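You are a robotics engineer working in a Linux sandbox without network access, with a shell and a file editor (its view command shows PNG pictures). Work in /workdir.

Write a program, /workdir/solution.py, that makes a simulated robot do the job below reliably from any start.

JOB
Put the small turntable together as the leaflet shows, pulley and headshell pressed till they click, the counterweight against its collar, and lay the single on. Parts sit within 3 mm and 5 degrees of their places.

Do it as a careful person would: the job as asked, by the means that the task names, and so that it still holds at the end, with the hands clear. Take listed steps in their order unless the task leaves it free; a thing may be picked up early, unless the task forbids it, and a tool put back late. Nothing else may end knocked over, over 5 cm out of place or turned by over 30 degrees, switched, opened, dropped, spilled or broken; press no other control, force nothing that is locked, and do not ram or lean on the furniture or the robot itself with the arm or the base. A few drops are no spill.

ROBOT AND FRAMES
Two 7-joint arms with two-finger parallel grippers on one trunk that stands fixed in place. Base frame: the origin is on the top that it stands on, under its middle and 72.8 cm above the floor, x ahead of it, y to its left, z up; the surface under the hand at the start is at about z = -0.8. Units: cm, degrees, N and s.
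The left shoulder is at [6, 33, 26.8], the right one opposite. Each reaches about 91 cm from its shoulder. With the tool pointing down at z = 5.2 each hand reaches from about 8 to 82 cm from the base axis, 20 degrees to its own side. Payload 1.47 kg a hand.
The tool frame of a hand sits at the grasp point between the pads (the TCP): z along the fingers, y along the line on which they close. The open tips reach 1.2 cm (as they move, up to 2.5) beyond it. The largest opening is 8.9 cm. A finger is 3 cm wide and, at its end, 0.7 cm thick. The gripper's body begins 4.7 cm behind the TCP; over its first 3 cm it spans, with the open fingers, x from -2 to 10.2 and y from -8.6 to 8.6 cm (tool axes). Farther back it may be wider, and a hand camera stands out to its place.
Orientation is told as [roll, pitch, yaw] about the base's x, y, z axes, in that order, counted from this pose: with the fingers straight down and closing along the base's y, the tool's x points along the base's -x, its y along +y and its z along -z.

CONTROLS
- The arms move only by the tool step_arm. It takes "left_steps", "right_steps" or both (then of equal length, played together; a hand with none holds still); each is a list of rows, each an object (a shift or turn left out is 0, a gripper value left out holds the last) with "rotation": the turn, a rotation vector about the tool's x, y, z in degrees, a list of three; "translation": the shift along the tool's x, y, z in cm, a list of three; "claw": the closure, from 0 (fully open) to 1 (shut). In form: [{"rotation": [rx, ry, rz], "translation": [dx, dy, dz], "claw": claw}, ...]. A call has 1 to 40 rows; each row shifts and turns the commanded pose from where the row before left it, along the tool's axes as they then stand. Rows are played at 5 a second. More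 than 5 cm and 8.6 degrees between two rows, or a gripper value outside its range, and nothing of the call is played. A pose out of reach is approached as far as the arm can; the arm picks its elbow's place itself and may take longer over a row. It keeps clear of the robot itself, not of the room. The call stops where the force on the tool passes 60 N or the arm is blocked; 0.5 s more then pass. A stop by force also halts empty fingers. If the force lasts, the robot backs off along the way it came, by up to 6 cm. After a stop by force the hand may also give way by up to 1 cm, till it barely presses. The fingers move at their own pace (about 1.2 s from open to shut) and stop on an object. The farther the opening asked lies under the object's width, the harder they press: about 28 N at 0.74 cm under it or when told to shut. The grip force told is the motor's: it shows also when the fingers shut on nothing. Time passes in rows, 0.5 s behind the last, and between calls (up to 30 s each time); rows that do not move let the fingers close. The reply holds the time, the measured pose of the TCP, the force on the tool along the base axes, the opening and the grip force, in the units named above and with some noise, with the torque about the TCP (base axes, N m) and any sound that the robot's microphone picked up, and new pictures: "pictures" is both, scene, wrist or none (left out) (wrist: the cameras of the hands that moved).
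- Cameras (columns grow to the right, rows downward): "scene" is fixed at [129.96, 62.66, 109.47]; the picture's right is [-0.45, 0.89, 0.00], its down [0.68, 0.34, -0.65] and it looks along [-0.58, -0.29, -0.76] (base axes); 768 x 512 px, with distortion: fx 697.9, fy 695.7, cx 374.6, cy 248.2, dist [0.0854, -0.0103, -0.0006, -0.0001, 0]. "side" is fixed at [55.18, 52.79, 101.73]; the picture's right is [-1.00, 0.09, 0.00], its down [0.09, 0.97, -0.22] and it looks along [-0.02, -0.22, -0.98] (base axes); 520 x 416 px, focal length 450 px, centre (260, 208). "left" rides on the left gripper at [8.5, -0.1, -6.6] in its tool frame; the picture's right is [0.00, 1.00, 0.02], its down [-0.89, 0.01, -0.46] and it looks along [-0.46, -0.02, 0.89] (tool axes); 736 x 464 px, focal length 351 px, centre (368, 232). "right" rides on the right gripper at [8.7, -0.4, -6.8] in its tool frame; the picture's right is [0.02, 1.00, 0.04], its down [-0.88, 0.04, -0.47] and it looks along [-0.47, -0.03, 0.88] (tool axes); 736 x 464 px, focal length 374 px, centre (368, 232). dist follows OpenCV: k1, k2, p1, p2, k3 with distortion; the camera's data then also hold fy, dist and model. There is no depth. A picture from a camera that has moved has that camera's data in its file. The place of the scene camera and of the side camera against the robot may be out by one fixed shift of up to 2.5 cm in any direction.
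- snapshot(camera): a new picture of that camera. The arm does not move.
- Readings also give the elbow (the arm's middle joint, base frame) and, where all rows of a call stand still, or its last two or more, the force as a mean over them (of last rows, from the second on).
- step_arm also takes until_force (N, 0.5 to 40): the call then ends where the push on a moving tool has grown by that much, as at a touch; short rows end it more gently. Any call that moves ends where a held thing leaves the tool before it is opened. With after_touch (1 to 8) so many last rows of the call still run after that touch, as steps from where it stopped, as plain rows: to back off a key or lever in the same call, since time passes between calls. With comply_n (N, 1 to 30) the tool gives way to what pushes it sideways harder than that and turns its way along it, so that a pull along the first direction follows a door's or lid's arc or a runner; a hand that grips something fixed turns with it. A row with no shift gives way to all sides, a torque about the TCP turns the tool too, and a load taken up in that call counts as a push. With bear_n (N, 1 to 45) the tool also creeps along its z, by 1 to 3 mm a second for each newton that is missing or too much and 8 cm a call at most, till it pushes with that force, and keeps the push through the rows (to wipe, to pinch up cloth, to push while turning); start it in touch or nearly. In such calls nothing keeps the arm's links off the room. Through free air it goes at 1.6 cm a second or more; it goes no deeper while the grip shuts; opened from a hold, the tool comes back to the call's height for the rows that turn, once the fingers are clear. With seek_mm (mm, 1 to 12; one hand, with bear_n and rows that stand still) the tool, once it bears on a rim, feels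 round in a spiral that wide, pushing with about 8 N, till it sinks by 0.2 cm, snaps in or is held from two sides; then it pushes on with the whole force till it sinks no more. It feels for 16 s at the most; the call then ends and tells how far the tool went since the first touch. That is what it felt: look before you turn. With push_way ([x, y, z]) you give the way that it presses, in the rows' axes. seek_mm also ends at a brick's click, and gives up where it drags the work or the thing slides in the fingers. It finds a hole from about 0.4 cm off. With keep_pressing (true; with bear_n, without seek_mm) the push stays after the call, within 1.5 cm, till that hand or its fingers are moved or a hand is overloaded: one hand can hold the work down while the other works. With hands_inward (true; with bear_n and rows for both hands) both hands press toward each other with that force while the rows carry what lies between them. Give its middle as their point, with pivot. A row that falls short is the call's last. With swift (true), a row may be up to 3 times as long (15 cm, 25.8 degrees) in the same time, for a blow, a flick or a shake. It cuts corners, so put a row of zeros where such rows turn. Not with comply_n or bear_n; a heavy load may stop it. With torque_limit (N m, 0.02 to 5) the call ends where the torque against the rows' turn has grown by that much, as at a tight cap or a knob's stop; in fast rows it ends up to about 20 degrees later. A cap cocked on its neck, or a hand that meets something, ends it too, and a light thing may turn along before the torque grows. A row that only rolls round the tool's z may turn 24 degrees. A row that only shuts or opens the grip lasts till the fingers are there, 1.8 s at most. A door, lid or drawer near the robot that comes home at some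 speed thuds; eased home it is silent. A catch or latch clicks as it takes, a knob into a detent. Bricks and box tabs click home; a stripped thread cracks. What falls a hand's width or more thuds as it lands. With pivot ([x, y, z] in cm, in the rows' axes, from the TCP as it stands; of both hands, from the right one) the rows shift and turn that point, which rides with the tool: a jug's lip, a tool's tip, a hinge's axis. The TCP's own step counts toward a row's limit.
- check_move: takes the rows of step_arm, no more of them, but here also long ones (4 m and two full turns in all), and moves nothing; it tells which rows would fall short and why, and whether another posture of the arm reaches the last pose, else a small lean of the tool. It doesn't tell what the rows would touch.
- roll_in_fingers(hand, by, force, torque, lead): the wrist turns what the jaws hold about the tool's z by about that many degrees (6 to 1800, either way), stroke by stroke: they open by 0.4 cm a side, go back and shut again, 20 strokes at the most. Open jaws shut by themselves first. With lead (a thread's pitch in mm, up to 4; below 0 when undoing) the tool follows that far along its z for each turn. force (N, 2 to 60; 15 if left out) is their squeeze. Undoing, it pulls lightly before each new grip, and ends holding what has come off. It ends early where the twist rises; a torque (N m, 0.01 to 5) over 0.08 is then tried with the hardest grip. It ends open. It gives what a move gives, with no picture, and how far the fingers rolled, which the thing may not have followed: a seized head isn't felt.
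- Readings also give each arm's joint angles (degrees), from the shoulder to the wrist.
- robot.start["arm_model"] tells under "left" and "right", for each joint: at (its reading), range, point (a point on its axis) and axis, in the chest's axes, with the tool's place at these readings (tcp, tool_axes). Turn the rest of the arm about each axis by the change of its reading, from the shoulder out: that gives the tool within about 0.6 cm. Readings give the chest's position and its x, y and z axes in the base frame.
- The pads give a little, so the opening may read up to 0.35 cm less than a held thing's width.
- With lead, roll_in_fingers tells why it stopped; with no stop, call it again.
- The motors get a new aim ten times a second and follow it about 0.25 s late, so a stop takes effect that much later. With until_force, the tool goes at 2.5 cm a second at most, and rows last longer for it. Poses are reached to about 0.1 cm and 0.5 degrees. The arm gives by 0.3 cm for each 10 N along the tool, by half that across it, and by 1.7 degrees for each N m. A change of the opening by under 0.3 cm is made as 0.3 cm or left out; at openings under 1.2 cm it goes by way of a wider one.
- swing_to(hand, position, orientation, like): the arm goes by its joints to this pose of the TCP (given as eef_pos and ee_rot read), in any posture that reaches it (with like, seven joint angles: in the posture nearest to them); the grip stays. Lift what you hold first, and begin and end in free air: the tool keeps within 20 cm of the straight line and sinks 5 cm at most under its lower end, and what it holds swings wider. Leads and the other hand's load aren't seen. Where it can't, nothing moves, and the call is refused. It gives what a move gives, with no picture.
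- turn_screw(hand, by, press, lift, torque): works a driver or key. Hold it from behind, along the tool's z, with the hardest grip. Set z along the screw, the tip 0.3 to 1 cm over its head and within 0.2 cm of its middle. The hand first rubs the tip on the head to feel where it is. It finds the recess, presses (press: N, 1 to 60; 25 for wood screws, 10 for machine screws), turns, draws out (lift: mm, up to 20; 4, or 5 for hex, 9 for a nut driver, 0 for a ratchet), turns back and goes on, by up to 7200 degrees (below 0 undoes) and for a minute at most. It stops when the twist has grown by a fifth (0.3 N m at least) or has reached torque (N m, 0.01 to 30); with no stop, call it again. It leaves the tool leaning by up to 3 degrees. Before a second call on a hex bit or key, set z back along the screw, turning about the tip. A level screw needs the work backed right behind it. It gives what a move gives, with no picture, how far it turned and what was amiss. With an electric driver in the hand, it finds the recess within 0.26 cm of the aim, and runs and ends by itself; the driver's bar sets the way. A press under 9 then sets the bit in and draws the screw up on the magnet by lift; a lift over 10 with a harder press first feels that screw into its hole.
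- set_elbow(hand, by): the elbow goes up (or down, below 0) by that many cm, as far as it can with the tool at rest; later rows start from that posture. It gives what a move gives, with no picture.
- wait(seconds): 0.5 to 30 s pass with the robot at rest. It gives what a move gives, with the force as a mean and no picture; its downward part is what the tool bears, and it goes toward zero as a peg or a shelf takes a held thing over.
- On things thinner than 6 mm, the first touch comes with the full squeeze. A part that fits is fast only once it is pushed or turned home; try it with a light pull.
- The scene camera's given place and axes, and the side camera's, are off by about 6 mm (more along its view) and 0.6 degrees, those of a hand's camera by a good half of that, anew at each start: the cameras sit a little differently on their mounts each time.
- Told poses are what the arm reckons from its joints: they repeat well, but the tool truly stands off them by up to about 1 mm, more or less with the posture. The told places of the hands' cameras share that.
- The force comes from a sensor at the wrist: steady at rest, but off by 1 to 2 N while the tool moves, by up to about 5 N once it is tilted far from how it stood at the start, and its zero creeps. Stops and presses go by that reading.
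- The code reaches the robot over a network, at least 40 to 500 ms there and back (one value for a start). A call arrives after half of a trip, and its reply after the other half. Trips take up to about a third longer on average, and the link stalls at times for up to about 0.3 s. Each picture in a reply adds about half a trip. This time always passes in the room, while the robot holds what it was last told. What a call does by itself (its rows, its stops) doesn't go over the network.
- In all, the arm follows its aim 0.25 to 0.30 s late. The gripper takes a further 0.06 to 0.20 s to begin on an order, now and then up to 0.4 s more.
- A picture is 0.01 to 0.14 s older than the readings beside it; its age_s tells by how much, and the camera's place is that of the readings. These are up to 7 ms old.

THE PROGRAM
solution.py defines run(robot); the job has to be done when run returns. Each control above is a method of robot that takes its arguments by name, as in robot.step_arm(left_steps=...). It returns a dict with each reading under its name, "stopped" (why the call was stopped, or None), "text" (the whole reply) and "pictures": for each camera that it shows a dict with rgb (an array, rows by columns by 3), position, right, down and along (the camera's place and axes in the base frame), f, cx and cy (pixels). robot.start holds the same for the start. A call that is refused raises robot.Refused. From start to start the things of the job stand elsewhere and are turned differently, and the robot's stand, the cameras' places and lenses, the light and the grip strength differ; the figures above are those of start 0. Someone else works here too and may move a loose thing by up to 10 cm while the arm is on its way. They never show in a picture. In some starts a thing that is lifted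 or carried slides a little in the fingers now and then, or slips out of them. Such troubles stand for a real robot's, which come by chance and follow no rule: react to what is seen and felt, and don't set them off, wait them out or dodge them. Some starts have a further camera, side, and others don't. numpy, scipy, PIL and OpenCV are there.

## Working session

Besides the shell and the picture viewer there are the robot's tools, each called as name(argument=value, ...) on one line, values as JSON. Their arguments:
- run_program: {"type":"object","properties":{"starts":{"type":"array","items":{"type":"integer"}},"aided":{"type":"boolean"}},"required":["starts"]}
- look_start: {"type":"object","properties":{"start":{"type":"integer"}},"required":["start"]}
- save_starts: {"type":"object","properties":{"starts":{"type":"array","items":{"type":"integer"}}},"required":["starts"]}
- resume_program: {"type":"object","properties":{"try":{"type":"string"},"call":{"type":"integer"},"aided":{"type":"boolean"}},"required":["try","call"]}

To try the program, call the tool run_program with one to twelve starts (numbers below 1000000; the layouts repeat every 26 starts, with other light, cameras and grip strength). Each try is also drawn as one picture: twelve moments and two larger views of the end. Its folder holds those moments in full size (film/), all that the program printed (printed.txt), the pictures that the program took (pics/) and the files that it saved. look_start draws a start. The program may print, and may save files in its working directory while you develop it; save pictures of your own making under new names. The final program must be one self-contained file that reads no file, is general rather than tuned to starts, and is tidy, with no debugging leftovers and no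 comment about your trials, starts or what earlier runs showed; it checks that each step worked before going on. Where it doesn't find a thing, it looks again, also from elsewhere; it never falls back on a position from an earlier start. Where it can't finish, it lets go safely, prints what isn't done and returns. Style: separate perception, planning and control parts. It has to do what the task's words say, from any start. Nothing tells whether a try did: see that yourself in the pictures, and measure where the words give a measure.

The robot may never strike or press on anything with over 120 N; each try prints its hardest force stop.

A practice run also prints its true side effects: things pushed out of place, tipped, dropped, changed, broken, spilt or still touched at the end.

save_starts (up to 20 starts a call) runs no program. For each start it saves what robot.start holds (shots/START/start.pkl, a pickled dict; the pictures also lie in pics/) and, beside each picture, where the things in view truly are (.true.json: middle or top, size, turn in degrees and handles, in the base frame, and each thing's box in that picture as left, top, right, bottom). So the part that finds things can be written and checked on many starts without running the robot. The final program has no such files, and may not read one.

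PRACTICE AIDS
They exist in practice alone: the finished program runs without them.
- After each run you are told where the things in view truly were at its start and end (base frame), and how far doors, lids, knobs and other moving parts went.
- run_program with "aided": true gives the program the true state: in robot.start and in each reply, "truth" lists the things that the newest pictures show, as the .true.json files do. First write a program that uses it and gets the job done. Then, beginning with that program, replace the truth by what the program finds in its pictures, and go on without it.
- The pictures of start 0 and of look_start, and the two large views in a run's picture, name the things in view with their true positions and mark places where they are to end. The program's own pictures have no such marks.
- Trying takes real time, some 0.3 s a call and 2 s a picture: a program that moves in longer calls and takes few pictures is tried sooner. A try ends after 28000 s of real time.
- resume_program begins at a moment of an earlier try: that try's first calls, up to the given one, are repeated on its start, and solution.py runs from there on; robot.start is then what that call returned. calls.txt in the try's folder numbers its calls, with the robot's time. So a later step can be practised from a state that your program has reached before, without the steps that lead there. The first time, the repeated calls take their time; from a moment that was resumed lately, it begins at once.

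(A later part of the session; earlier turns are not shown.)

```bash
cd /workdir && cat src/32_parts.py src/40_kinematics.py src/42_views.py
```

```text
DIRECTIONS = 8


def edge_maps(view):
    """For each edge direction, how clearly such an edge lies at or next to each pixel."""
    if view.maps is None:
        dx, dy = (cv2.Sobel(view.smooth, cv2.CV_32F, *order, scale=1 / 8)
                  for order in ((1, 0), (0, 1)))
        xx, xy, yy = (np.einsum("ijk,ijk->ij", a, b) for a, b in ((dx, dx), (dx, dy), (dy, dy)))
        grain = max(2.0, 2 * np.sqrt(np.percentile(xx + yy, 30)))
        maps = []
        for x, y, _ in (toward(180 * k / DIRECTIONS).tolist() for k in range(DIRECTIONS)):
            across = np.sqrt(np.abs(x * x * xx + 2 * x * y * xy + y * y * yy))
            clear = across - 1.5 * np.sqrt(np.abs(xx + yy - across ** 2)) - grain
            for side in (-1, 1):
                step = np.array([[1, 0, side * x], [0, 1, side * y]])
                clear *= across >= cv2.warpAffine(across, step, across.shape[::-1])
            clear = (255 * np.sqrt(np.clip(clear / 8, 0, 1))).astype(np.uint8)
            maps.append(cv2.GaussianBlur(cv2.dilate(clear, np.ones((3, 3))), (0, 0), 0.8))
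        view.maps = np.array(maps)
    return view.maps


def floor_heights(points, bodies):
    """The height of whatever lies under each point."""
    eye = points.mean(0) + 2000 * Z
    rays = unit(points - eye)
    return eye[2] + np.minimum(cast(eye, rays, bodies)[0], 2100) * rays[:, 2]


def ramp(value, none, full):
    return np.clip((value - none) / (full - none), 0, 1)


def likeness(paint, rgb, deck):
    """How much colours look like a paint, in a camera that shows the deck with the given hues."""
    red, yellow, light = np.moveaxis(hues(rgb) - np.float32(deck), -1, 0)
    if paint == "brass":
        return ramp(yellow, 0.08, 0.2)
    if paint == "teal":
        return ramp(red, -0.15, -0.35)
    if paint == "black":
        return ramp(light, -0.22, -0.36) * ramp(red, 0.3, 0.15)
    grey = ramp(red + 1.5 * yellow, 0.27, 0.1) * ramp(red, -0.4, -0.25) * ramp(light, -0.5, -0.35)
    return grey * ramp(np.abs(red) + np.abs(yellow) + np.abs(light), -0.03, 0.12)


def in_sight(view, points, border=3):
    clear = np.isinf(cast(view.eye, unit(points - view.eye), view.fingers)[0])
    return clear & view.shows(view.project(points), border)


def likely_spots(name, views, known, centre, reach, count):
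    """Places near the centre where all views show a patch of the part's paint and size."""
    body = laid(name, ATTITUDES[name][0][0], ORIGIN, 0)
    radius = np.sort(body.solids[0].half)[1:].mean()
    grid = level_grid(centre, reach, 0.6)
    points = grid.reshape(-1, 3)
    points[:, 2] = floor_heights(points, known) + body.middle[2]
    total, seen = np.zeros(len(points)), np.full(len(points), 0.7)
    for view in views:
        paint = likeness(body.solids[0].paint, view.smooth, view.mount.deck)
        size = radius * view.focal[0] / (view.eye[2] - centre[2])
        inner, outer = (cv2.blur(paint, (int(share * size) | 1,) * 2) for share in (1.8, 4.5))
        shown = in_sight(view, points)
        total += shown * sample(inner - 0.9 * outer, view.project(grid)).ravel()
        seen += shown
    scores, spots = total / seen * (np.abs(points[:, 2] - centre[2] - 4) < 9), []
    while len(spots) < count and scores.max() > 0.05:
        spots.append(points[scores.argmax()])
        scores[np.linalg.norm((points - spots[-1])[:, :2], axis=1) < 1.2 + radius] = 0
    return spots


def slide_over(body, views, reach):
    """Slides the body sideways to where the pictures have most edges along its own."""
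    offsets = level_grid(ORIGIN, reach, 0.2).reshape(-1, 3)
    found, total = np.zeros(len(offsets)), 10.0
    for view in views:
        points, normals, weights = visible_edges(body, view.eye)
        chosen = slice(None, None, 1 + len(points) // 60)
        points, normals, weights = points[chosen], normals[chosen], weights[chosen]
        pixels = view.project(points)
        along = view.project(points + 0.01 * unit(np.cross(normals, points - view.eye))) - pixels
        layers = np.rint((heading(along.T) + 90) * DIRECTIONS / 180).astype(int) % DIRECTIONS
        moves = view.project(body.middle + offsets) - view.project(body.middle)
        places = np.clip(np.rint(pixels + moves[:, None]), 0, view.size - 1).astype(int)
        found += edge_maps(view)[layers, places[..., 1], places[..., 0]] @ weights / 255
        total += weights.sum()
    return found.max() / total, body.at(shift(offsets[found.argmax()]) @ body.frame)


def nearest_views(views, point, count=4):
    showing = [view for view in views if in_sight(view, np.array([point]), 15)[0]]
    return sorted(showing, key=lambda view: -view.scale(point))[:count]


def main_colours(body, view, others=()):
    """The colours that a view shows where the body's main paint should be."""
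    solid = body.solids[0]
    points = carry(body.frame @ solid.frame, list(product((-0.6, 0, 0.6), repeat=3)) * solid.half)
    rays, pixels = unit(points - view.eye), view.project(points)
    depth, paints = cast(view.eye, rays, [body])
    shown = (paints == solid.paint) & (depth < cast(view.eye, rays, [*others, *view.fingers])[0])
    return sample(view.smooth, pixels[None])[0][shown & view.shows(pixels)]


def belief(body, views, others):
    """How well the views confirm the body at its pose, by its edges and its paint."""
    paint = np.concatenate([likeness(body.solids[0].paint, main_colours(body, view, others),
                                     view.mount.deck) for view in views])
    return edge_support(body, views, others) * ramp(paint.sum() / len(views), 0, 6)


def laid(name, rotation, spot, floor):
    """The part in an attitude with its middle over a spot and its lowest point on the floor."""
    body = model(name, rotation)
    lowest = carry(rotation, skin(body.solids))[:, 2].min()
    return body.at(shift((*(spot - body.middle)[:2], floor - lowest)) @ rotation)


def attitudes(tilts, step=15, axis=Y):
    return [turn(Z, yaw) @ turn(axis, tilt) for tilt in tilts for yaw in range(0, 360, step)]


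# The attitudes in which each part can lie, the likelier ones first.
ATTITUDES = {
    "pulley": ([pose(), turn(X, 180)], attitudes([90], 30)),
    "idler": ([pose()], attitudes([22], 45), attitudes([90])),
    "hub": ([pose()], attitudes([34, 60, 90, 137], 20)),
    "adaptor": ([pose()], attitudes([20], 45), attitudes([90])),
    "counterweight": (attitudes([90])[:12], [pose()]),
    "headshell": (attitudes([0]), attitudes([90, -60, 165], axis=X)),
    "tone arm": (attitudes([0, 10], 4), attitudes([90, -90], 4, X)),
}
SURE, LIKELY = 0.6, 0.42


def refined(body, views, known, reaches=(4, 3, 3, 2, 1.5)):
    """A loose part fitted to the views. One that is nearly square to the floor rests on it."""
    body = fit(body, views, FREE, known, reaches)
    for square in (Z, -Z, body.up * (1, 1, 0)):
        if angle_between(body.up, square) < 22 / max(body.extent, 2):
            body = body.at(aligning(body.up, square, body.middle) @ body.frame)
            return fit(body, views, LEVEL, known, (2, 1.5))
    return body


def rests(body, known):
    """Whether the body touches something known without lying inside it."""
    points = carry(body.frame, skin(body.solids))
    return abs(min(other.distance(points).min() for other in known)) < 0.6


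def find_small_part(name, views, known, centre, reach):
    """The part at the pose that the views confirm best, and the belief in it."""
    spots = likely_spots(name, views, known, centre, reach, 10)
    trials = sorted(product(range(len(spots)), range(len(ATTITUDES[name]))), key=sum)
    best, best_belief, best_spot = None, 0.0, None
    for index, tier in trials:
        spot, near = spots[index], nearest_views(views, spots[index])
        if len(near) < 2 or (best_belief > SURE and index != best_spot):
            continue
        floors = floor_heights(level_grid(spot, 1.5, 0.75).reshape(-1, 3), known).round(1)
        levels, counts = np.unique(floors, return_counts=True)
        guesses = [slide_over(laid(name, attitude, spot, floor), near, 1.8)
                   for attitude in ATTITUDES[name][tier] for floor in levels[counts > 5]]
        for score, guess in sorted(guesses, key=lambda pair: -pair[0])[:3]:
            if score > 0.2:
                body = refined(guess, near, known)
                trust = belief(body, near, known) * rests(body, known)
                if trust > best_belief:
                    best, best_belief, best_spot = body, trust, index
    return best, best_belief


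# ======================================================================================
# Planning: postures, clearances, routes and grasps
# ======================================================================================


def tool_pose(position, camera_side, lean=0.0):
    """The tool pointing down, its camera toward a heading and its wrist leaning that way."""
    return shift(position) @ turn(Z, camera_side) @ turn(Y, lean) @ turn(X, 180)


class Chain:
    """One arm's kinematics. Postures keep the elbow up: the third joint stays at zero."""

    MOVING = [0, 1, 3, 4, 5, 6]

    def __init__(self, start, hand):
        arm = start["arm_model"][hand]
        chest = pose(np.transpose(start["chest axes"]), start["chest position"])
        self.readings, self.limits = np.array(arm["at"]), np.array(arm["range"])
        self.points = carry(chest, arm["point"])
        self.axes = unit(np.array(arm["axis"]) @ chest[:3, :3].T)
        self.tool = chest @ pose(np.transpose(arm["tool_axes"]), arm["tcp"])
        self.shoulder = self.points[0]

    def forward(self, joints):
        """The tool's pose, and each joint's point and axis."""
        rotation, offset, points, axes = np.eye(3), np.zeros(3), [], []
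        for point, axis, angle in zip(self.points, self.axes, joints - self.readings):
            points.append(rotation @ point + offset)
            axes.append(rotation @ axis)
            rotation = rotation @ rotation_of(axis * angle)
            offset = points[-1] - rotation @ point
        return pose(rotation, offset) @ self.tool, np.array(points), np.array(axes)

    def solve(self, goal, seed):
        """Joints that reach the goal, continued from the seed; None if there are none."""
        joints = np.array(seed, float)
        for _ in range(25):
            tool, points, axes = self.forward(joints)
            twist = cv2.Rodrigues(goal[:3, :3] @ tool[:3, :3].T)[0].ravel()
            error = np.concatenate([goal[:3, 3] - tool[:3, 3], 20 * twist])
            if error @ error < 0.002:
                return joints
            jacobian = np.hstack([np.cross(axes, tool[:3, 3] - points), 20 * axes])[self.MOVING]
            step = np.degrees(np.linalg.solve(jacobian @ jacobian.T + np.eye(6), jacobian @ error))
            joints[self.MOVING] += step * min(1, 35 / np.abs(step).max())
        return None

    def posture(self, goal):
        """The usual posture for a pose, with the wrist bent the usual way; None if out of reach."""
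        azimuth = heading(goal[:3, 3] - 20 * goal[:3, 2] - self.shoulder) * self.axes[0, 2]
        for forearm in (0, 80, -80):
            seed = np.array([azimuth, 10, 0, 100, forearm, 70, 0])
            tool, _, axes = self.forward(seed)
            side = aligning(goal[:3, 2], tool[:3, 2])[:3, :3] @ goal[:3, 0]
            seed[6] = heading(side @ tool[:3, :3]) * (axes[6] @ tool[:3, 2])
            joints = self.solve(goal, seed)
            if joints is not None and self.strain(wrapped(joints)) < np.inf:
                return wrapped(joints)
        return None

    def strain(self, joints):
        """Grows near joint limits and singular postures; infinite where they are too near."""
        room = np.minimum(joints - self.limits[:, 0], self.limits[:, 1] - joints)
        elbow, wrist = joints[3], joints[5]
        if room.min() < 2 or elbow < 30 or wrist < 8:
            return np.inf
        shortfalls = np.r_[1 - room / (20, 20, 20, 15, 50, 40, 35), 2 - elbow / 28, 1.3 - wrist / 27]
        return 2 * (np.maximum(shortfalls, 0) ** 2).sum()

    def trace(self, poses, joints):
        """The worst strain on the way through the poses, from the given joints on."""
        worst = 0.0
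        for goal in poses:
            joints = self.solve(goal, joints)
            worst = np.inf if joints is None else max(worst, self.strain(joints))
            if worst == np.inf:
                break
        return worst


def hand_skin(opening):
    return skin(hand_solids(round(opening, 1)))


class Obstacles:
    """The solids that the hand and its load have to keep off."""

    def __init__(self, bodies):
        placed = [(solid, body.frame @ solid.frame) for body in bodies for solid in body.solids
                  if not isinstance(solid, Spot)]
        self.solids = [(solid, inverse(frame)) for solid, frame in placed]
        self.centres = np.array([frame[:3, 3] for _, frame in placed])
        self.extents = np.array([np.abs(frame[:3, :3]) @ solid.half for solid, frame in placed])

    def gaps(self, points, enough):
        """The distance from the points to each solid, cut off at enough."""
        low, high = points.min(0) - enough, points.max(0) + enough
        near = np.all((self.centres + self.extents > low) & (self.centres - self.extents < high), 1)
        gaps = np.full(len(self.solids), float(enough))
        for index in np.flatnonzero(near):
            solid, unframe = self.solids[index]
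            gaps[index] = min(enough, solid.distance(carry(unframe, points)).min())
        return gaps

    def crowding(self, points, poses):
        """Grows as points that ride through the poses come near things; infinite if they touch."""
        gaps = np.min([self.gaps(carry(frame, points), 0.8) for frame in poses], axis=0)
        return np.inf if gaps.min() < 0.03 else 3 * ((1 - gaps / 0.8) ** 2).sum()


def spaced(corners, pace, spin):
    """Poses along the corners that speed up and slow down, at most pace and spin apart."""
    lengths = [max(np.divide(separation(a, b), (pace, spin))) + 1e-9
               for a, b in zip(corners, corners[1:])]
    marks = np.r_[0, np.cumsum(lengths)]
    speeds = np.array([1 / 3])
    while speeds.sum() < marks[-1]:
        ramp = np.arange(1, len(speeds) + 2) / 3
        speeds = np.minimum(1, np.minimum(ramp, ramp[::-1]))
    places = np.interp(np.cumsum(speeds) / speeds.sum() * marks[-1], marks, range(len(corners)))
    legs = np.minimum(places.astype(int), len(corners) - 2)
    return [between(corners[leg], corners[leg + 1], at - leg) for leg, at in zip(legs, places)]


def sweeps(start, goal):
    """Ways from one pose to another: turning about the vertical the short way, then the long."""
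    x, y, z, w = Rotation.from_matrix((goal @ inverse(start))[:3, :3]).as_quat()
    short = wrapped(2 * heading((w, z)))
    tilted = turn(Z, -short, goal[:3, 3]) @ goal
    for angle in (short, short - 360 * np.sign(short)):
        distance, tilt = separation(start, tilted)
        shares = np.linspace(0, 1, 2 + int(max(distance / 2.5, (abs(angle) + tilt) / 10)))
        for early in (0, 1, -1):
            poses = []
            for share in shares:
                lead = early * min(share, 1 - share)
                frame = turn(Z, (share + lead) * angle) @ between(start, tilted, share - lead)
                poses.append(pose(frame[:3, :3], between(start, goal, share)[:3, 3]))
            yield poses


def plan_route(chain, joints, start, goal, riders, obstacles):
    """Corner poses of a way to the goal, raised till the riding points clear everything."""
    margin = 1.5
    needed = np.min([obstacles.gaps(carry(end, riders), margin) for end in (start, goal)], 0) - 0.1
    best, best_cost = None, np.inf
    for sweep in sweeps(start, goal):
        lowest = min(start[2, 3], goal[2, 3])
        for height in lowest + np.array([0, 2, 4, 7, 10, 14, 19, 25]):
            poses = [shift(max(height - frame[2, 3], 0) * Z) @ frame for frame in sweep]
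            if all((obstacles.gaps(carry(f, riders), margin) >= needed).all() for f in poses):
                strain = chain.trace([*poses[1:], goal], joints)
                if strain + len(poses) / 10 < best_cost:
                    best, best_cost = [start, *poses, goal], strain + len(poses) / 10
                if strain < 1.5:
                    return best
    return best


def cheapest(options, further_cost):
    """The best of (cost, option) pairs once the further cost is added; None if none will do."""
    best, best_cost = None, np.inf
    for cost, option in sorted(options, key=lambda pair: pair[0]):
        if cost > best_cost - 0.1:
            break
        cost += further_cost(option)
        if cost < best_cost:
            best, best_cost = option, cost
    return best


def aimed(camera, tool, target, distance, raised=8):
    """The tool shifted till its camera sees the target, some degrees over the picture's middle."""
    return shift(target - carry(tool @ camera @ turn(X, raised), distance * Z)) @ tool


def pose_cost(chain, obstacles, poses, opening):
    """How awkward it is for the hand to pass through the poses."""
    crowding = obstacles.crowding(hand_skin(opening), poses)
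    joints = chain.posture(poses[0]) if crowding < np.inf else None
    if joints is None:
        return np.inf
    return crowding + chain.trace(poses, joints) + (joints[6] / 200) ** 2


def plan_viewpoint(chain, camera, obstacles, target, distance, side, lean):
    """A tool pose that looks at the target, as near to the wished side and lean as is easy."""
    outward = np.cross(target - chain.shoulder, Z)
    options = [((swing / 45) ** 2 + (tilt / 30) ** 2,
                aimed(camera, turn(outward, tilt) @ tool_pose(ORIGIN, side + swing, lean),
                      target, distance))
               for swing, tilt in product(range(-180, 180, 30), range(-30, 61, 15))]
    return cheapest(options, lambda tool: 3 * pose_cost(chain, obstacles, [tool], MAX_OPENING))


def plan_lookout(chain, camera, joints, obstacles, eye, target):
    """A tool pose whose camera watches the target from a point, at any roll."""
    facing = shift(eye) @ aligning(Z, target - eye)

    def effort(tool):
        cost = pose_cost(chain, obstacles, [tool], MAX_OPENING)
        return cost if cost == np.inf else cost + np.abs(chain.posture(tool) - joints).sum() / 200

    return cheapest([(0, facing @ turn(Z, roll) @ turn(X, -8) @ inverse(camera))
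                     for roll in range(0, 360, 15)], effort)
```

```bash
cd /workdir && cat src/45_grasps.py src/60_arm.py dev/dbg.py dev/off.py dev/e5.py; echo ------; cat /tmp/d1.py; echo -----; cat /tmp/d2.py
```

```text
@dataclass
class Grasp:
    """The tool's pose in a part's frame, the part's width there and how awkward it is."""

    tool: np.ndarray
    width: float
    cost: float = 0.0


def pinch(point, camera_side, lean, width, floor, aside=0.0):
    """A grasp round a point from above whose lowest finger corner comes down to floor."""
    tilt = np.radians(lean)
    aside = aside or np.clip(lean / 30, -0.8, 0.8)
    depth = (point[2] - floor - 1.5 * abs(np.sin(tilt)) + aside * np.sin(tilt)) / np.cos(tilt)
    depth = min(depth, 2.0)
    tool = tool_pose(point, camera_side, lean) @ shift((-aside, 0, depth - tip_reach(width)))
    return Grasp(tool, width, (lean / 30) ** 2 + 4 * max(0.45 - depth, 0))


def round_grasps(width, height, floor, leans=(0, -12, -22, -32, 15)):
    """Grasps across an upright round part, from all sides."""
    return [pinch(height / 2 * Z, side, lean, width, floor)
            for side, lean in product(range(0, 360, 15), leans)]


def counterweight_grasps():
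    """Grasps across its round side with the face that leads, -z, at the fingers' edge."""
    lying = turn(Y, 90)
    grasps = [pinch(ORIGIN, 0, 0, 2.4, floor, 0.45) for floor in (-0.53, -0.95)]
    return [Grasp(lying @ grasp.tool, grasp.width, cost) for grasp, cost in zip(grasps, (2, 0))]


def rim_grasp(radius, thickness, bite):
    """The fingers over and under a disc's rim, the tool level and pointing along the disc's x."""
    grip = np.array([bite - radius - tip_reach(thickness), 0, thickness / 2])
    return [Grasp(pose(np.column_stack([up * Y, up * Z, X]), grip), thickness) for up in (1, -1)]


@dataclass
class Fitting:
    """How one part goes on: onto what, where there, which way (own axes) and how far."""

    name: str
    carrier: str
    seat: np.ndarray
    way: np.ndarray
    travel: float
    grasps: list
    round: bool = True
    clicks: bool = False
    by_rim: bool = False


FITTINGS = (
    Fitting("pulley", "plinth", shift(MOTOR), -Z, 1.0, round_grasps(1.4, 1.4, 0.25), clicks=True),
    Fitting("idler", "plinth", shift(IDLER_POST), -Z, 1.1, round_grasps(3.0, 1.0, 0.13)),
    Fitting("hub", "plinth", shift(BEARING), -Z, SHAFT_LENGTH,
            round_grasps(5.2, HUB_HEIGHT, -0.7, (0, -12, -22, -32, -45, 15, 30, 45))),
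    Fitting("platter", "hub", shift(HUB_HEIGHT * Z), -Z, SPINDLE_TOP - HUB_HEIGHT,
            rim_grasp(7.5, PLATTER_HEIGHT, 2.3), by_rim=True),
    Fitting("tone arm", "plinth", shift(ARM_POST) @ turn(Z, -90), -Z, 1.9,
            [pinch(1.9 * Z, 0, lean, 2.2, 0.4) for lean in (0, -10, -20, -30, 15)], round=False),
    Fitting("counterweight", "tone arm", shift(TUBE + (COLLAR_FACE - 0.8) * X) @ turn(Y, -90), -Z,
            COLLAR_FACE - STUB_END, counterweight_grasps()),
    Fitting("headshell", "tone arm", shift(TUBE + TUBE_END * X), -X, PLUG_END - TUBE_END,
            [pinch(np.array([1.2, 0, 0.2]), 180, 0, 1.6, -1.0)], round=False, clicks=True),
    Fitting("adaptor", "hub", shift((HUB_HEIGHT + PLATTER_HEIGHT) * Z), -Z, 1.1,
            round_grasps(3.7, 1.4, 0.2)),
    Fitting("single", "adaptor", pose(), -Z, 1.4, rim_grasp(8.75, 0.18, 1.1), by_rim=True),
)


# ======================================================================================
# Control: the arms
# ======================================================================================


class Setback(Exception):
    """A step did not go as planned."""


class Arm:
    """One arm with its gripper and camera. It keeps track of the pose last commanded."""

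    POINTING_DOWN = np.diag([-1.0, 1.0, -1.0])
    ROWS_PER_CALL = 40

    def __init__(self, robot, hand):
        self.robot, self.hand = robot, hand
        self.chain, self.mount = Chain(robot.start, hand), Mount()
        self.clicks = 0
        self._read(robot.start)
        self.aim = self.tool
        self.camera = inverse(self.tool) @ View(robot.start["pictures"][hand], self.mount).told

    def _read(self, reply):
        angles = Rotation.from_euler("xyz", reply[f"{self.hand}_ee_rot"], degrees=True)
        self.tool = pose(angles.as_matrix() @ self.POINTING_DOWN, reply[f"{self.hand}_eef_pos"])
        self.joints = np.array(reply[f"{self.hand}_joint angles"])
        self.opening = float(np.clip(reply[f"{self.hand}_width"], 0, MAX_OPENING))
        self.force = np.array(reply.get(f"{self.hand}_mean force")
                              or reply[f"{self.hand}_contact_force"])
        self.stopped = reply["stopped"]
        self.clicks += "heard: snap" in reply["text"]

    def _play(self, rows, **options):
        self._read(self.robot.step_arm(**{f"{self.hand}_steps": rows}, **options))

    def follow(self, poses, **options):
        """Moves through the poses, one a row. Tells whether nothing stopped it."""
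        for first in range(0, len(poses), self.ROWS_PER_CALL):
            rows = []
            for goal in poses[first:first + self.ROWS_PER_CALL]:
                step, self.aim = inverse(self.aim) @ goal, goal
                rows.append({"translation": step[:3, 3].tolist(),
                             "rotation": vector_of(step).tolist()})
            self._play(rows, **options)
            if self.stopped:
                self.aim = self.tool
                return False
        return True

    def move(self, *corners, pace=4.0, spin=8.0, **options):
        return self.follow(spaced([self.aim, *corners], pace, spin), **options)

    def settle(self, goal, way=Z, tolerance=0.04):
        """Goes to the goal and corrects till the tool lies on the line through it along way."""
        self.move(goal, pace=1.5)
        for _ in range(4):
            miss = np.cross(self.tool[:3, 3] - goal[:3, 3], way)
            if np.linalg.norm(miss) < tolerance:
                break
            self.aim = between(self.aim, self.tool, 0.7)
            self.move(goal)

    def swing(self, goal, joints):
        """Goes to the goal by the joints, into the given posture."""
        angles = Rotation.from_matrix(goal[:3, :3] @ self.POINTING_DOWN).as_euler("xyz", True)
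        self._read(self.robot.swing_to(hand=self.hand, position=goal[:3, 3].tolist(),
                                       orientation=angles.tolist(), like=joints.tolist()))
        self.aim = self.tool if self.stopped else goal

    def open_to(self, opening):
        self._play([{"claw": float(np.clip(1 - opening / MAX_OPENING, 0, 1))}])

    def rest(self, rows=3):
        self.follow([self.aim] * rows)

    def hand_body(self):
        return Body("hand", hand_solids(round(self.opening, 1)), self.tool)

    def look(self):
        picture = self.robot.snapshot(camera=self.hand)["pictures"][self.hand]
        fingers = Body("fingers", self.hand_body().solids[:6], self.tool)
        return View(picture, self.mount, [fingers])


# ---- dev helpers
import pickle, time
np.set_printoptions(precision=2,suppress=True,linewidth=200)
NAMES={'turntable plinth':'plinth','idler wheel':'idler','platter hub':'hub','teal platter':'platter','tone arm':'tone arm','counterweight':'counterweight','centre adaptor':'adaptor','vinyl single':'single','motor pulley':'pulley','headshell':'headshell','red work board':'board'}
def from_truth(things):
    B={}
    for t in things:
        n=NAMES.get(t['name'])
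        if not n: continue
        c=np.array(t['centre']);y=t['yaw']
        B[n]=model(n,shift(c)@{'plinth':turn(Z,y)@shift(-4.9*Z),'idler':shift(-.5*Z),'hub':shift(-1.1*Z),'platter':shift(-.5*Z),'tone arm':turn(Z,y-90)@shift((-4,0,-1.5)),'counterweight':turn(Z,y)@turn(X,90),
          'adaptor':shift(-.7*Z),'single':shift(-.09*Z),'pulley':shift(-.7*Z),'headshell':turn(Z,y-90)@shift((-2.1,-.7,.17)),'board':turn(Z,y+180)@shift(-2.37*Z)}[n])
    return B
class Spy:
    def __init__(s,r): s._r=r;s.start=r.start;s.Refused=r.Refused;s.n=0;s.truth={t['name']:t for t in r.start.get('truth',[])};s.last=None
    def __getattr__(s,k):
        f=getattr(s._r,k)
        def g(**kw):
            s.n+=1;o=f(**kw);s.last=o
            for t in o.get('truth') or []: s.truth[t['name']]=t
            if 'left_eef_pos' in o:
                h='right' if 'right_steps' in kw or kw.get('hand')=='right' else 'left'
                ex=[l for l in o['text'].split('\n') if not l.startswith(('left_','right_','chest','clock','right joints allow','left joints allow','truth'))]
                opts={a:b for a,b in kw.items() if a not in('left_steps','right_steps','hand','position','orientation','like')}
                print(f"  #{s.n} {o['clock']} {h[0]} {k[:5]} {len(kw.get(h+'_steps',[]))} {opts or ''} p{o[h+'_eef_pos']} r{o[h+'_ee_rot']} F{o[h+'_contact_force']} M{o[h+'_moment']} w{o[h+'_width']} g{o[h+'_grip_force']} q{[round(x) for x in o[h+'_joint angles']]}".replace(', ',','),' | '.join(ex))
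            return o
        return g
VIEWLOG=[]
_vi=View.__init__
def _vinit(s,picture,mount,fingers=()):
    _vi(s,picture,mount,fingers);s.index=len(VIEWLOG);VIEWLOG.append((picture,s))
View.__init__=_vinit
def dump_views(extra=None):
    pickle.dump(([({**p,'rgb':cv2.imencode('.png',np.ascontiguousarray(p['rgb']))[1]},v.mount.correction,[(f.name,f.frame,round(2*abs(f.solids[0].frame[1,3])-.65,1),len(f.solids)) for f in v.fingers]) for p,v in VIEWLOG],extra),open('log.pkl','wb'))
import sys;sys.path.insert(0,'/workdir/dev')
from lib import *
import pickle,json,glob,time
from viz import overlay,fit_dims
from rect import tile,rect
exec(open('/workdir/dev/dbg.py').read().split('VIEWLOG=[]')[0])
STARTS=sorted(int(p.split('/')[-2]) for p in glob.glob('/workdir/shots/*/start.pkl'))
def truth(s):
    T={}
    for f in glob.glob(f'/workdir/shots/{s}/pics/*.true.json'):
        for t in json.load(open(f))['things']: T[t['name']]=t
    return T
def load(s):
    return pickle.load(open(f'/workdir/shots/{s}/start.pkl','rb')),from_truth(truth(s).values())
def views_of(run,mount=None):
    f=glob.glob(f'/workdir/runs/{run}*/log.pkl')[0];V,extra=pickle.load(open(f,'rb'));out=[]
    for p,c,fs in V:
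        m=mount or Mount()
        if not mount: m.correction=c
        if not isinstance(p['rgb'],np.ndarray) or p['rgb'].ndim<3: p['rgb']=cv2.imdecode(np.asarray(p['rgb']),1)
        out.append(View(p,m,[Body(n,hand_solids(o)[:k],fr) if n in('fingers','hand') else model(n,fr) for n,fr,o,k in fs]))
    return out,extra
SURVEYS=(0,27,2,3,31,6,58,7,8,9,11,38)
def survey_of(s):
    m=Mount();raw,_=pickle.load(open(f'/workdir/runs/009_start{s}/log.pkl','rb'))
    V=[View({**p,'rgb':cv2.imdecode(p['rgb'],1)},m,[Body(n,hand_solids(o)[:k],fr) for n,fr,o,k in fs]) for p,c,fs in raw[-9:-1]]
    m.correction,bs=pickle.load(open('/workdir/dev/survey.pkl','rb'))[s];S=Scene();S.put(*[model(*b) for b in bs])
    m.deck=np.median(hues(np.concatenate([main_colours(S["plinth"],v) for v in V])),0);return V,S
SURVEY=((-27,4,0,-10),(-10,10,0,-10),(8,10,0,-15),(26,10,0,-25),(26,7,110,0),(9,7,90,0),(-9,7,90,5),(-26,7,70,0))
def main(robot):
    L=Arm(robot,'left');R=Arm(robot,'right');S=Scene()
    P=robot.start['pictures']
    b,sc=find_board([View(P[c],Mount()) for c in P if c!='right'],np.array([50,10,0.]),50);S.put(b)
    R.move(shift(14*Z)@R.tool)
    g=plan_lookout(R.chain,R.camera,R.joints,Obstacles(S.others()),carry(b.frame,(-14,-26,43)),carry(b.frame,(0,-3,6)))
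    R.swing(g,R.chain.posture(g))
    obs=Obstacles([*S.others(),R.hand_body(),Body('x',(Block((-40,-16,0),(40,22,11),'red'),),b.frame)])
    for x,y,side,lean in SURVEY:
        g=plan_viewpoint(L.chain,L.camera,obs,carry(b.frame,(x,y,0)),31,side,lean)
        r=plan_route(L.chain,L.joints,L.aim,g,hand_skin(L.opening),obs)
        if r is None or abs(L.joints[2])>20: L.swing(g,L.chain.posture(g))
        else: L.move(*r[1:])
        print(np.round(separation(g,L.tool),2))
        L.look()
    R.look()
def run(robot):
    robot=Spy(robot)
    try: main(robot)
    finally: dump_views()
------
exec(open('/workdir/dev/off.py').read())
OUT={};ims=[]
for s in (0,27,2,3,31,6,58,7,8,9,11,38):
    d,B=load(s);m=Mount();V,_=views_of(f'009_start{s}/'[:-1]+'/../009_start%d'%s,m) if 0 else (None,None)
    import glob as g_
    raw,_=pickle.load(open(f'/workdir/runs/009_start{s}/log.pkl','rb'))
    V=[View({**p,'rgb':cv2.imdecode(p['rgb'],1)},m,[Body(n,hand_solids(o)[:k],fr) for n,fr,o,k in fs]) for p,c,fs in raw[-9:-1]]
    t=time.time();calibrate_by_texture(V);t1=time.time()-t;c0=np.r_[m.correction[:3,3],vector_of(m.correction)]
    b,sc=find_board(V,np.array([55,15,0.]),20)
    p,sp=match_from_above(model('plinth',pose()),DECK,V,b.position,25,.5,range(0,180,3))
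    ps=[fit(p.at(p.frame@turn(Z,a)),V,LEVEL,reaches=(14,9,5,3,2)) for a in (0,180)];su=[edge_support(q,V) for q in ps];p=ps[int(np.argmax(su))]
    b=b.at(shift((p.position[2]-b.position[2])*Z)@b.frame)
    ds=[match_from_above(model(n,pose()),.5,V,carry(b.frame,st),12,.4,[0]) for n,st in (('platter',PLATTER_STAND),('single',SINGLE_STAND))]
    dd=[fit(x[0],V,LEVEL,[p],reaches=(9,5,3,2)) for x in ds]
    b=fit(b,V,(2,2,.1,0,0,5),[p,*dd],reaches=(14,9,5,3,2))
    b,p,*dd=calibrate_by_edges(V,[b,p,*dd],LEVEL);c1=np.r_[m.correction[:3,3],vector_of(m.correction)]
    print(s,'%.1f %.1f'%(t1,time.time()-t),'ncc',np.round([sc,sp,ds[0][1],ds[1][1]],2),'flip',np.round(su,2),'mount',c1,'d',np.abs(c1-c0).max().round(2))
    print('   ',*[(x.position-B[x.name].position).round(1) for x in (b,p,*dd)],np.round([edge_support(x,V,[y for y in (b,p,*dd) if y is not x]) for x in (b,p,*dd)],2))
    OUT[s]=(m.correction,[(x.name,x.frame) for x in (b,p,*dd)])
    row=[]
    for n in ('pulley','idler','hub','adaptor','counterweight','headshell'):
        c=B[n].middle
        for vs in (V[:4],V[4:]):
            v=min(vs,key=lambda v:np.linalg.norm(v.project(c)-v.centre));u=v.project(c);h=(4 if n=='hub' else 3)*v.scale(c);k=54/h
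            row.append(cv2.warpAffine(v.rgb[...,::-1].copy(),np.array([[k,0,-k*(u[0]-h)],[0,k,-k*(u[1]-h)]]),(108,108),flags=cv2.INTER_CUBIC))
    ims.append(np.hstack(row))
pickle.dump(OUT,open('/workdir/dev/survey.pkl','wb'));cv2.imwrite('/tmp/m.png',np.vstack(ims))
-----
exec(open('/workdir/dev/off.py').read())
for s in SURVEYS[int(sys.argv[1])::2]:
    d,B=load(s);V,S=survey_of(s);t=time.time();o=[];T=truth(s);T={NAMES.get(k):v for k,v in T.items()}
    a=fit(model('tone arm',S['board'].frame@shift(ARM_STAND)@turn(Z,90)),V,LEVEL,S.others());o.append('arm %.2f'%belief(a,V,S.others()));S.put(a)
    for n in ('hub','adaptor','idler','headshell','counterweight','pulley'):
        sp=np.array(likely_spots(n,V,S.others(),S['board'].position,45,10))
        k=np.flatnonzero(np.abs(sp-B[n].middle)[:,:2].max(1)<1.8)
        b,tr=find_small_part(n,V,S.others(),S['board'].position,45)
        c=carry(b.frame,1.1*Z) if n=='hub' else b.middle;c0=np.array(T[n]['centre']) if n=='hub' else B[n].middle
        o.append('%s #%d %.2f e%.2f t%d/%d'%(n[:3],k[0] if len(k) else -1,tr,np.linalg.norm(c-c0),angle_between(b.up,Z),T[n]['tilt']));S.put(b);o[-1]+=' alt %.2f'%find_small_part(n,V,S.others(),S['board'].position,45)[1]
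    print(s,'%.0fs'%(time.time()-t),' | '.join(o),flush=True)
```

```bash
cd /workdir && cat dev/e3.py; echo ------; cat dev/e4.py; echo; cat mont.py; cat dev/viz.py
```

```text
def run(robot):
    robot=Spy(robot)
    try: main(robot)
    finally: dump_views()
def main(robot):
    B=from_truth(robot.start['truth'])
    L=Arm(robot,'left');R=Arm(robot,'right')
    L.mount.correction=twisted(np.array([-.28,.39,.21,.14,-.15,-.11]))
    cam=inverse(L.tool)@View(robot.start['pictures']['left'],L.mount).frame
    R.move(shift(14*Z)@R.tool,pose(R.tool[:3,:3],[25,-35,42]))
    g=tool_pose([45,35,30],0);L.swing(g,L.chain.posture(g))
    room=Body('room',(Block((-70,-70,-5),(60,40,-.9),'wood'),Block((-40,-10,0),(30,0,30),'white',frame=shift((0,-17.5,-.9))@turn(X,24))),B['board'].frame)
    def oth(*n): return [b for k,b in B.items() if k not in n]
    def travel(goal,held=None):
        riders=hand_skin(L.opening)
        if held: riders=np.r_[riders,carry(held.frame,skin(held.solids))]
        t=time.time();r=plan_route(L.chain,L.joints,L.aim,goal,riders,Obstacles([room,*oth(held.name if held else '')]))
        if r is None: print('NO ROUTE');L.swing(goal,L.chain.posture(goal))
        else: L.move(*r[1:])
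    def steep(tool,target,height):
        d=cam[:3,:3]@[0,-np.sin(np.radians(19)),np.cos(np.radians(19))];d=tool[:3,:3]@d
        e=(tool@cam)[:3,3]+height*Z;s=(target[2]-e[2])/d[2]
        return shift(height*Z+target-(e+s*d))@tool
    def cost(tool,op,obs,back):
        q=L.chain.posture(tool)
        if q is None: return np.inf
        return L.chain.trace([tool,shift(5*Z)@tool],q)+obs.crowding(hand_skin(op),[shift(back*d)@tool for d in (0,1,2.5)])+(q[6]/200)**2+(angle_between(tool[:3,2],-Z)/60)**2
    def tr(n):
        t=[v for k,v in robot.truth.items() if NAMES.get(k)==n][0];print('TRUTH',n,t['centre'],t['yaw'],t['tilt'])
    for f in FITTINGS:
        if f.by_rim or f.name=='adaptor': continue
        n=f.name;print('=====',n)
        obs=Obstacles([room,*oth(n)]);t=time.time()
        alts=[pose()]
        if n=='counterweight':
            a=B[n].up;B[n]=B[n].at(shift(B[n].position)@turn(Z,heading(a))@turn(Y,-90));alts=[pose(),turn(X,180)]
        c,i,j=min((g.cost+cost(B[n].frame@a@g.tool,g.width+1.2,obs,Z),i,j) for i,g in enumerate(f.grasps) for j,a in enumerate(alts))
        g=f.grasps[i];B[n]=B[n].at(B[n].frame@alts[j]);print('pick cost',c,i,j,time.time()-t)
        L.open_to(max(g.width+1.2,4))
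        travel(steep(B[n].frame@g.tool,B[n].middle,7));v1=L.look()
        travel(shift(3*Z)@B[n].frame@g.tool);L.open_to(g.width+1.2);v2=L.look()
        fr=(1,1,.3,2,2,0 if f.round and n!='counterweight' else 10)
        B[n]=fit(B[n],[v1,v2],fr,oth(n));print('seen',B[n].position,B[n].up,edge_support(B[n],[v1,v2],oth(n)));tr(n)
        L.settle(B[n].frame@g.tool);L.open_to(0);L.rest()
        held=B[n].at(inverse(L.tool)@B[n].frame);print('held',held.position)
        L.move(shift(4*Z)@L.aim,pace=1)
        c,s=min((cost(B[f.carrier].frame@f.seat@turn(Z,s)@g.tool,g.width+1,obs,-(B[f.carrier].frame@f.seat)[:3,:3]@f.way),s) for s in (range(0,360,10) if f.round else [0]));print('place cost',c,s)
        def goal(d): return B[f.carrier].frame@f.seat@turn(Z,s)@shift(-d*f.way)@inverse(held.frame)
        way=(B[f.carrier].frame@f.seat)[:3,:3]@f.way
        tgt=(B[f.carrier].frame@f.seat)[:3,3]
        travel(steep(goal(0),tgt,7),held);v1=L.look();v1.fingers.append(held.at(L.tool@held.frame))
        travel(goal(f.travel+1),held);v2=L.look()
        h=held.at(L.tool@held.frame);h=fit(h,[v2],(.3,.1,.05,.5,3,0 if f.round else 3),oth(n),axes=pose(L.tool[:3,:3],h.middle));print('support',edge_support(h,[v2],oth(n)))
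        held=h.at(inverse(L.tool)@h.frame);print('held',held.position,held.up);v2.fingers.append(h);print('inhand world',h.middle);tr(n)
        B[f.carrier]=fit(B[f.carrier],[v1,v2],(1,1,.3,.3,.3,3),oth(n,f.carrier));print('carrier',B[f.carrier].position,heading(B[f.carrier].frame[:3,0]))
        L.settle(goal(f.travel+.3),way);L.rest()
        L.move(goal(-.3),pace=.1,until_force=5);L.rest()
        print('left to go',(goal(0)[:3,3]-L.tool[:3,3])@way)
        if f.clicks or n=='counterweight':
            for k in range(14):
                L.move(shift(.08*way)@L.aim);print('left to go',(goal(0)[:3,3]-L.tool[:3,3])@way)
                if -L.force@way>25: break
        L.look();tr(n);tr('plinth')
        L.open_to(g.width+1);L.move(shift(5*Z)@L.aim,pace=1.5);v=L.look();tr(n)
        B[n]=B[n].at(B[f.carrier].frame@f.seat);print('seat',B[n].middle,edge_support(B[n],[v],oth(n)))
------
import copy
def joined(name,bodies):
    S=[]
    for b in bodies:
        for s in b.solids:
            t=copy.copy(s);t.frame=inverse(bodies[0].frame)@b.frame@s.frame;t.unframe=inverse(t.frame);S.append(t)
    return Body(name,tuple(S),bodies[0].frame)
def main(robot):
    B=from_truth(robot.start['truth'])
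    L=Arm(robot,'left');R=Arm(robot,'right')
    L.mount.correction=twisted(np.array([-.28,.39,.21,.14,-.15,-.11]))
    cam=inverse(L.tool)@View(robot.start['pictures']['left'],L.mount).frame
    rcam=inverse(R.tool)@View(robot.start['pictures']['right'],R.mount).frame
    R.move(shift(14*Z)@R.tool)
    eye=carry(B['board'].frame,[-14,-28,42]);al=unit(carry(B['plinth'].frame,[0,0,6])-eye);best=[]
    for roll in range(0,360,15):
        g=shift(eye)@aligning(Z,al)@turn(Z,roll)@turn(X,-8)@inverse(rcam);q=R.chain.posture(g)
        if q is not None: best.append((R.chain.strain(q)+np.abs(q-R.joints).sum()/200,roll,g,q))
    best.sort(key=lambda b:b[0]);print([(round(b[0],2),b[1],b[3].round()) for b in best[:6]])
    R.swing(best[0][2],best[0][3]);R.look()
    g=tool_pose([45,35,30],0);L.swing(g,L.chain.posture(g))
    room=Body('room',(Block((-70,-70,-5),(60,40,-.9),'wood'),Block((-40,-10,0),(30,0,30),'white',frame=shift((0,-17.5,-.9))@turn(X,24))),B['board'].frame)
    def oth(*n): return [b for k,b in B.items() if k not in n]
    def travel(goal,held=None):
        riders=hand_skin(L.opening)
        if held: riders=np.r_[riders,carry(held.frame,skin(held.solids))]
        t=time.time();r=plan_route(L.chain,L.joints,L.aim,goal,riders,Obstacles([room,*oth(held.name if held else '')]))
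        if r is None: print('NO ROUTE');L.move(shift(12*Z)@L.aim);g=shift(12*Z)@goal;L.swing(g,L.chain.posture(g));L.move(goal)
        else: L.move(*r[1:])
    def steep(tool,target,height):
        d=cam[:3,:3]@[0,-np.sin(np.radians(19)),np.cos(np.radians(19))];d=tool[:3,:3]@d
        e=(tool@cam)[:3,3]+height*Z;s=(target[2]-e[2])/d[2]
        return shift(height*Z+target-(e+s*d))@tool
    def cost(tool,op,obs,back):
        q=L.chain.posture(tool)
        if q is None: return np.inf
        return L.chain.trace([tool,shift(5*Z)@tool],q)+obs.crowding(hand_skin(op),[shift(back*d)@tool for d in (0,1,2.5)])+(q[6]/200)**2+(angle_between(tool[:3,2],-Z)/60)**2
    def cost2(P,op,obs):
        q=L.chain.posture(P[1])
        if q is None: return np.inf
        return L.chain.trace(P,q)+obs.crowding(hand_skin(op),P)+(q[6]/200)**2
    def tr(n):
        t=[v for k,v in robot.truth.items() if NAMES.get(k)==n][0];print('TRUTH',n,t['centre'],t['yaw'],t['tilt'])
    done=['plinth']
    for f in FITTINGS:
        n=f.name
        if n not in('hub','platter','adaptor','single'): continue
        print('=====',n)
        obs=Obstacles([room,*oth(n)]);t=time.time()
        if f.by_rim:
            Rr,th,b,w={'platter':(7.5,1,2,3),'single':(8.75,.18,1.1,1.8)}[n];opts=[]
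            for g in rim_grasp(Rr,th,b):
                for h in range(-180,180,5):
                    D=shift(B[n].position)@turn(Z,h)
                    E=D@turn(Y,35,np.array([-Rr,0,0]))@shift(((w-th)/2-.2)*Z)@g.tool;G=D@turn(Y,15,3*X)@g.tool
                    P=[E@shift(-4*Z),E,between(E,G,.5),G];opts.append((cost2(P,w,obs),h,g,P))
            c,h,g,P=min(opts,key=lambda o:o[0]);print('pick',c,h)
            L.open_to(w);travel(P[0]);L.look();L.move(P[1],pace=.5,until_force=6);L.look();tr(n)
            L.move(P[2],pace=.4,spin=2);L.look();tr(n);L.move(P[3],pace=.4,spin=2);L.look();tr(n);L.open_to(0);L.rest();L.look();tr(n)
            held=B[n].at(inverse(g.tool));print('expect',held.at(L.tool@held.frame).middle)
            L.move(shift(4*Z)@L.aim,pace=1);L.rest();R.look();tr(n);print('expect',held.at(L.tool@held.frame).middle)
            def goal(d): return B[f.carrier].frame@f.seat@turn(Z,s)@shift(-d*f.way)@inverse(held.frame)
            opts=[]
            for s in range(0,360,5): opts.append((cost2([goal(4),goal(0),goal(0)@shift(-3*Z)],th+1.1,obs),s))
            c,s=min(opts);print('place',c,s)
            travel(goal(f.travel+1.2),held);L.rest();v1=L.look();v2=R.look();v2.fingers.append(L.hand_body());tr(n)
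            h=held.at(L.tool@held.frame);print('expect',h.middle)
            A=joined('a',[B[k] for k in done])
            calibrate_by_edges([v2],[A],np.zeros(6),(8,5,3,2,1.5),[h,*oth(n,*done)]);print('right mount',R.mount.correction[:3,3],vector_of(R.mount.correction),edge_support(A,[v2],[h]))
            for vs in ([v1],[v2],[v1,v2]):
                k=fit(h,vs,(.5,.5,.2,2,2,0),oth(n),(8,5,3,2,1.5));print('fit',k.middle,k.up,edge_support(k,vs,oth(n)))
            held=k.at(inverse(L.tool)@k.frame);way=-Z
            L.settle(goal(f.travel+.3),way);L.rest()
            L.move(goal(-.2),pace=.1,until_force=3);L.rest();print('left to go',(goal(0)[:3,3]-L.tool[:3,3])@way);L.look();R.look();tr(n)
            L.open_to(th+1.1);L.move(L.aim@shift(-4*Z),pace=1);R.look();tr(n)
            B[n]=B[n].at(B[f.carrier].frame@f.seat);print('seat',B[n].middle);done.append(n)
            L.move(shift(5*Z)@L.aim)
            continue
        c,i=min((g.cost+cost(B[n].frame@g.tool,g.width+1.2,obs,Z),i) for i,g in enumerate(f.grasps))
        g=f.grasps[i];print('pick cost',c,i,time.time()-t)
        L.open_to(max(g.width+1.2,4))
        travel(steep(B[n].frame@g.tool,B[n].middle,7));v1=L.look()
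        travel(shift(3*Z)@B[n].frame@g.tool);L.open_to(g.width+1.2);v2=L.look()
        fr=(1,1,.3,2,2,0)
        B[n]=fit(B[n],[v1,v2],fr,oth(n));print('seen',B[n].position,B[n].up,edge_support(B[n],[v1,v2],oth(n)));tr(n)
        L.settle(B[n].frame@g.tool);L.open_to(0);L.rest()
        held=B[n].at(inverse(L.tool)@B[n].frame);print('held',held.position)
        L.move(shift(4*Z)@L.aim,pace=1)
        c,s=min((cost(B[f.carrier].frame@f.seat@turn(Z,s)@g.tool,g.width+1,obs,Z),s) for s in range(0,360,10));print('place cost',c,s)
        def goal(d): return B[f.carrier].frame@f.seat@turn(Z,s)@shift(-d*f.way)@inverse(held.frame)
        way=-Z;tgt=(B[f.carrier].frame@f.seat)[:3,3]
        travel(steep(goal(0),tgt,7),held);v1=L.look();v1.fingers.append(held.at(L.tool@held.frame))
        travel(goal(f.travel+1),held);v2=L.look()
        h=held.at(L.tool@held.frame);h=fit(h,[v2],(.3,.1,.05,.5,3,0),oth(n),axes=pose(L.tool[:3,:3],h.middle));print('support',edge_support(h,[v2],oth(n)))
        held=h.at(inverse(L.tool)@h.frame);print('held',held.position,held.up);v2.fingers.append(h);print('inhand world',h.middle);tr(n)
        A=joined('a',[B[k] for k in done]);A2=fit(A,[v1,v2],(1,1,.3,.3,.3,3),oth(n,*done));print('carrier',A2.position,heading(A2.frame[:3,0]))
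        for k in done: B[k]=B[k].at(A2.frame@inverse(A.frame)@B[k].frame)
        L.settle(goal(f.travel+.3),way);L.rest()
        L.move(goal(-.3),pace=.1,until_force=5);L.rest()
        left=(goal(0)[:3,3]-L.tool[:3,3])@way;print('left to go',left)
        if left>.3:
            L.follow([L.aim]*5,bear_n=10,seek_mm=3,push_way=(way@L.aim[:3,:3]).tolist());L.aim=L.tool;print('left to go',(goal(0)[:3,3]-L.tool[:3,3])@way);L.rest()
        L.open_to(g.width+1);L.move(shift(5*Z)@L.aim,pace=1.5);v=L.look();tr(n)
        B[n]=B[n].at(B[f.carrier].frame@f.seat);print('seat',B[n].middle,edge_support(B[n],[v],oth(n)));done.append(n)
def run(robot):
    robot=Spy(robot)
    try: main(robot)
    finally: dump_views()

import sys,cv2,numpy as np
# mont.py out cols scale files...
out,cols,sc=sys.argv[1],int(sys.argv[2]),float(sys.argv[3])
ims=[]
for f in sys.argv[4:]:
    crop=None
    if ':' in f:
        f,c=f.split(':');crop=list(map(int,c.split(',')))
    im=cv2.imread(f)
    if crop: im=im[crop[1]:crop[3],crop[0]:crop[2]]
    im=cv2.resize(im,None,fx=sc,fy=sc,interpolation=cv2.INTER_CUBIC if sc>1 else cv2.INTER_AREA)
    cv2.putText(im,'/'.join(f.split('/')[-3::2])[:-4],(3,14),0,0.45,(0,255,255),1)
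    ims.append(im)
h=max(i.shape[0] for i in ims);w=max(i.shape[1] for i in ims)
ims=[cv2.copyMakeBorder(i,0,h-i.shape[0],0,w-i.shape[1],0) for i in ims]
while len(ims)%cols: ims.append(np.zeros_like(ims[0]))
cv2.imwrite(out,np.vstack([np.hstack(ims[i:i+cols]) for i in range(0,len(ims),cols)]))
from lib import *
from rect import tile,rect
import pickle
np.set_printoptions(precision=3,suppress=True,linewidth=200)
def overlay(view,bodies,others=(),centre=None,half=None,out=360,gamma=.8,label=None):
    E=[visible_edges(b,view.eye,[*[o for o in bodies if o is not b],*others,*view.fingers]) for b in bodies]
    P=np.concatenate([e[0] for e in E]);W=np.concatenate([e[2] for e in E]);uv=view.project(P)
    if centre is None:
        s=1.;o=np.zeros(2);size=tuple(int(v) for v in view.size)
    else:
        c=view.project(np.array(centre,float));h=half*view.scale(np.array(centre));s=out/2/h;o=c-h;size=(out,out)
    im=cv2.warpAffine(np.ascontiguousarray(view.rgb[...,::-1]),np.array([[s,0,-s*o[0]],[0,s,-s*o[1]]]),size,flags=cv2.INTER_CUBIC)
    im=(255*(im/255.)**gamma).astype(np.uint8)
    for p,w in zip((uv-o)*s,W):
        if abs(p).max()<5000: cv2.circle(im,(int(p[0]*8),int(p[1]*8)),7,(0,255,0) if w>.5 else (255,128,0),-1,cv2.LINE_AA,3)
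    if label: cv2.putText(im,str(label),(3,14),0,.45,(0,255,255),1)
    return im
def fit_dims(make,x0,items,names=None,reaches=(4,3,2,1.5,1.5),sig=.15):
    """items: list of [frame, views, freedom, others]; joint fit of dimensions and poses"""
    x=np.array(x0,float);n=len(x);sp=np.r_[np.ones(n)*sig,np.concatenate([it[2] for it in items])];tot=np.zeros(len(sp))
    for reach in reaches:
        S=make(*x);Sd=[make(*(x+1e-3*np.eye(n)[k])) for k in range(n)];R=[];O=[];W=[]
        for i,(fr,views,_,others) in enumerate(items):
            for si,s in enumerate(S):
                if not s.traced: continue
                b=Body('x',(s,),fr);rest=Body('r',tuple(t for t in S if t is not s),fr)
                for v in views:
                    e=visible_edges(b,v.eye,[*others,*v.fingers])
                    if len(e[0])==0: continue
                    d,pt=cast(v.eye,unit(e[0]+.02*e[1]-v.eye),[rest]);k=(d>np.linalg.norm(e[0]-v.eye,axis=1)-.12)&~((pt=='black')&(s.paint=='black'))
                    m=match_edges(v,[a[k] for a in e],reach)
                    if not m: continue
                    B=np.zeros((len(m.points),len(sp)));B[:,n+6*i:n+6*i+6]=twist_rows(m,shift(fr[:3,3]))
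                    loc=carry(inverse(fr@s.frame),m.points)/s.half
                    for k in range(n):
                        t=Sd[k][si];B[:,k]=((carry(fr@t.frame,loc*t.half)-m.points)*m.slopes).sum(1)/1e-3
                    R.append(B);O.append(m.offsets);W.append(m.weights*m.clarity)
        st=robust_step(*map(np.concatenate,(R,O,W)),sp,tot,reach/3);tot+=st;x+=st[:n]
        for i,it in enumerate(items): it[0]=shift(it[0][:3,3])@twisted(st[n+6*i:n+6*i+6])@shift(-it[0][:3,3])@it[0]
    print({k:round(float(v),3) for k,v in zip(make.__code__.co_varnames,x)},'med',np.median(np.abs(np.concatenate(O))[np.concatenate(W)>.2]).round(2))
    return x
```

View /workdir/start0/pics/000_scene.png

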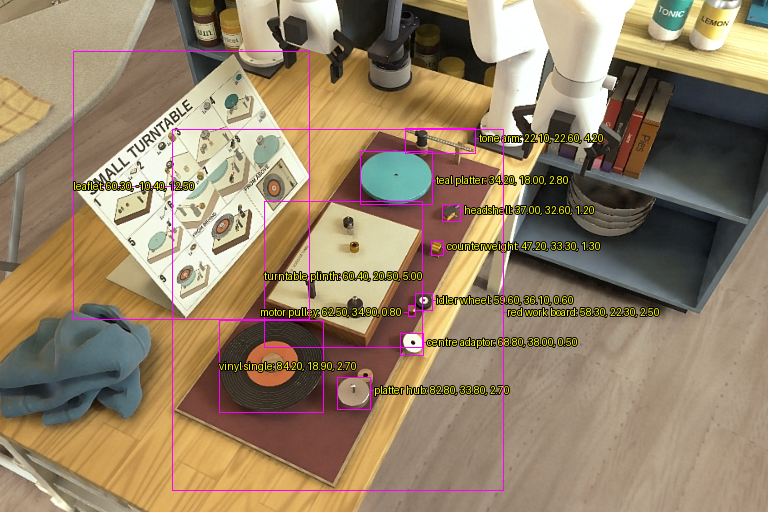

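```bash
cd /workdir && ls runs/009_start3/ runs/009_start3/pics && python3 mont.py /tmp/m.png 3 0.55 runs/009_start3/pics/*_left.png runs/009_start3/pics/*right.png
```

```text
runs/009_start3/:
calls.txt
film
film.png
log.pkl
pics
printed.txt
solution.py

runs/009_start3/pics:
000_left.json
000_left.png
000_right.json
000_right.png
000_scene.json
000_scene.png
000_side.json
000_side.png
005_left.json
005_left.png
007_left.json
007_left.png
009_left.json
009_left.png
012_left.json
012_left.png
014_left.json
014_left.png
017_left.json
017_left.png
019_left.json
019_left.png
021_left.json
021_left.png
022_right.json
022_right.png
```

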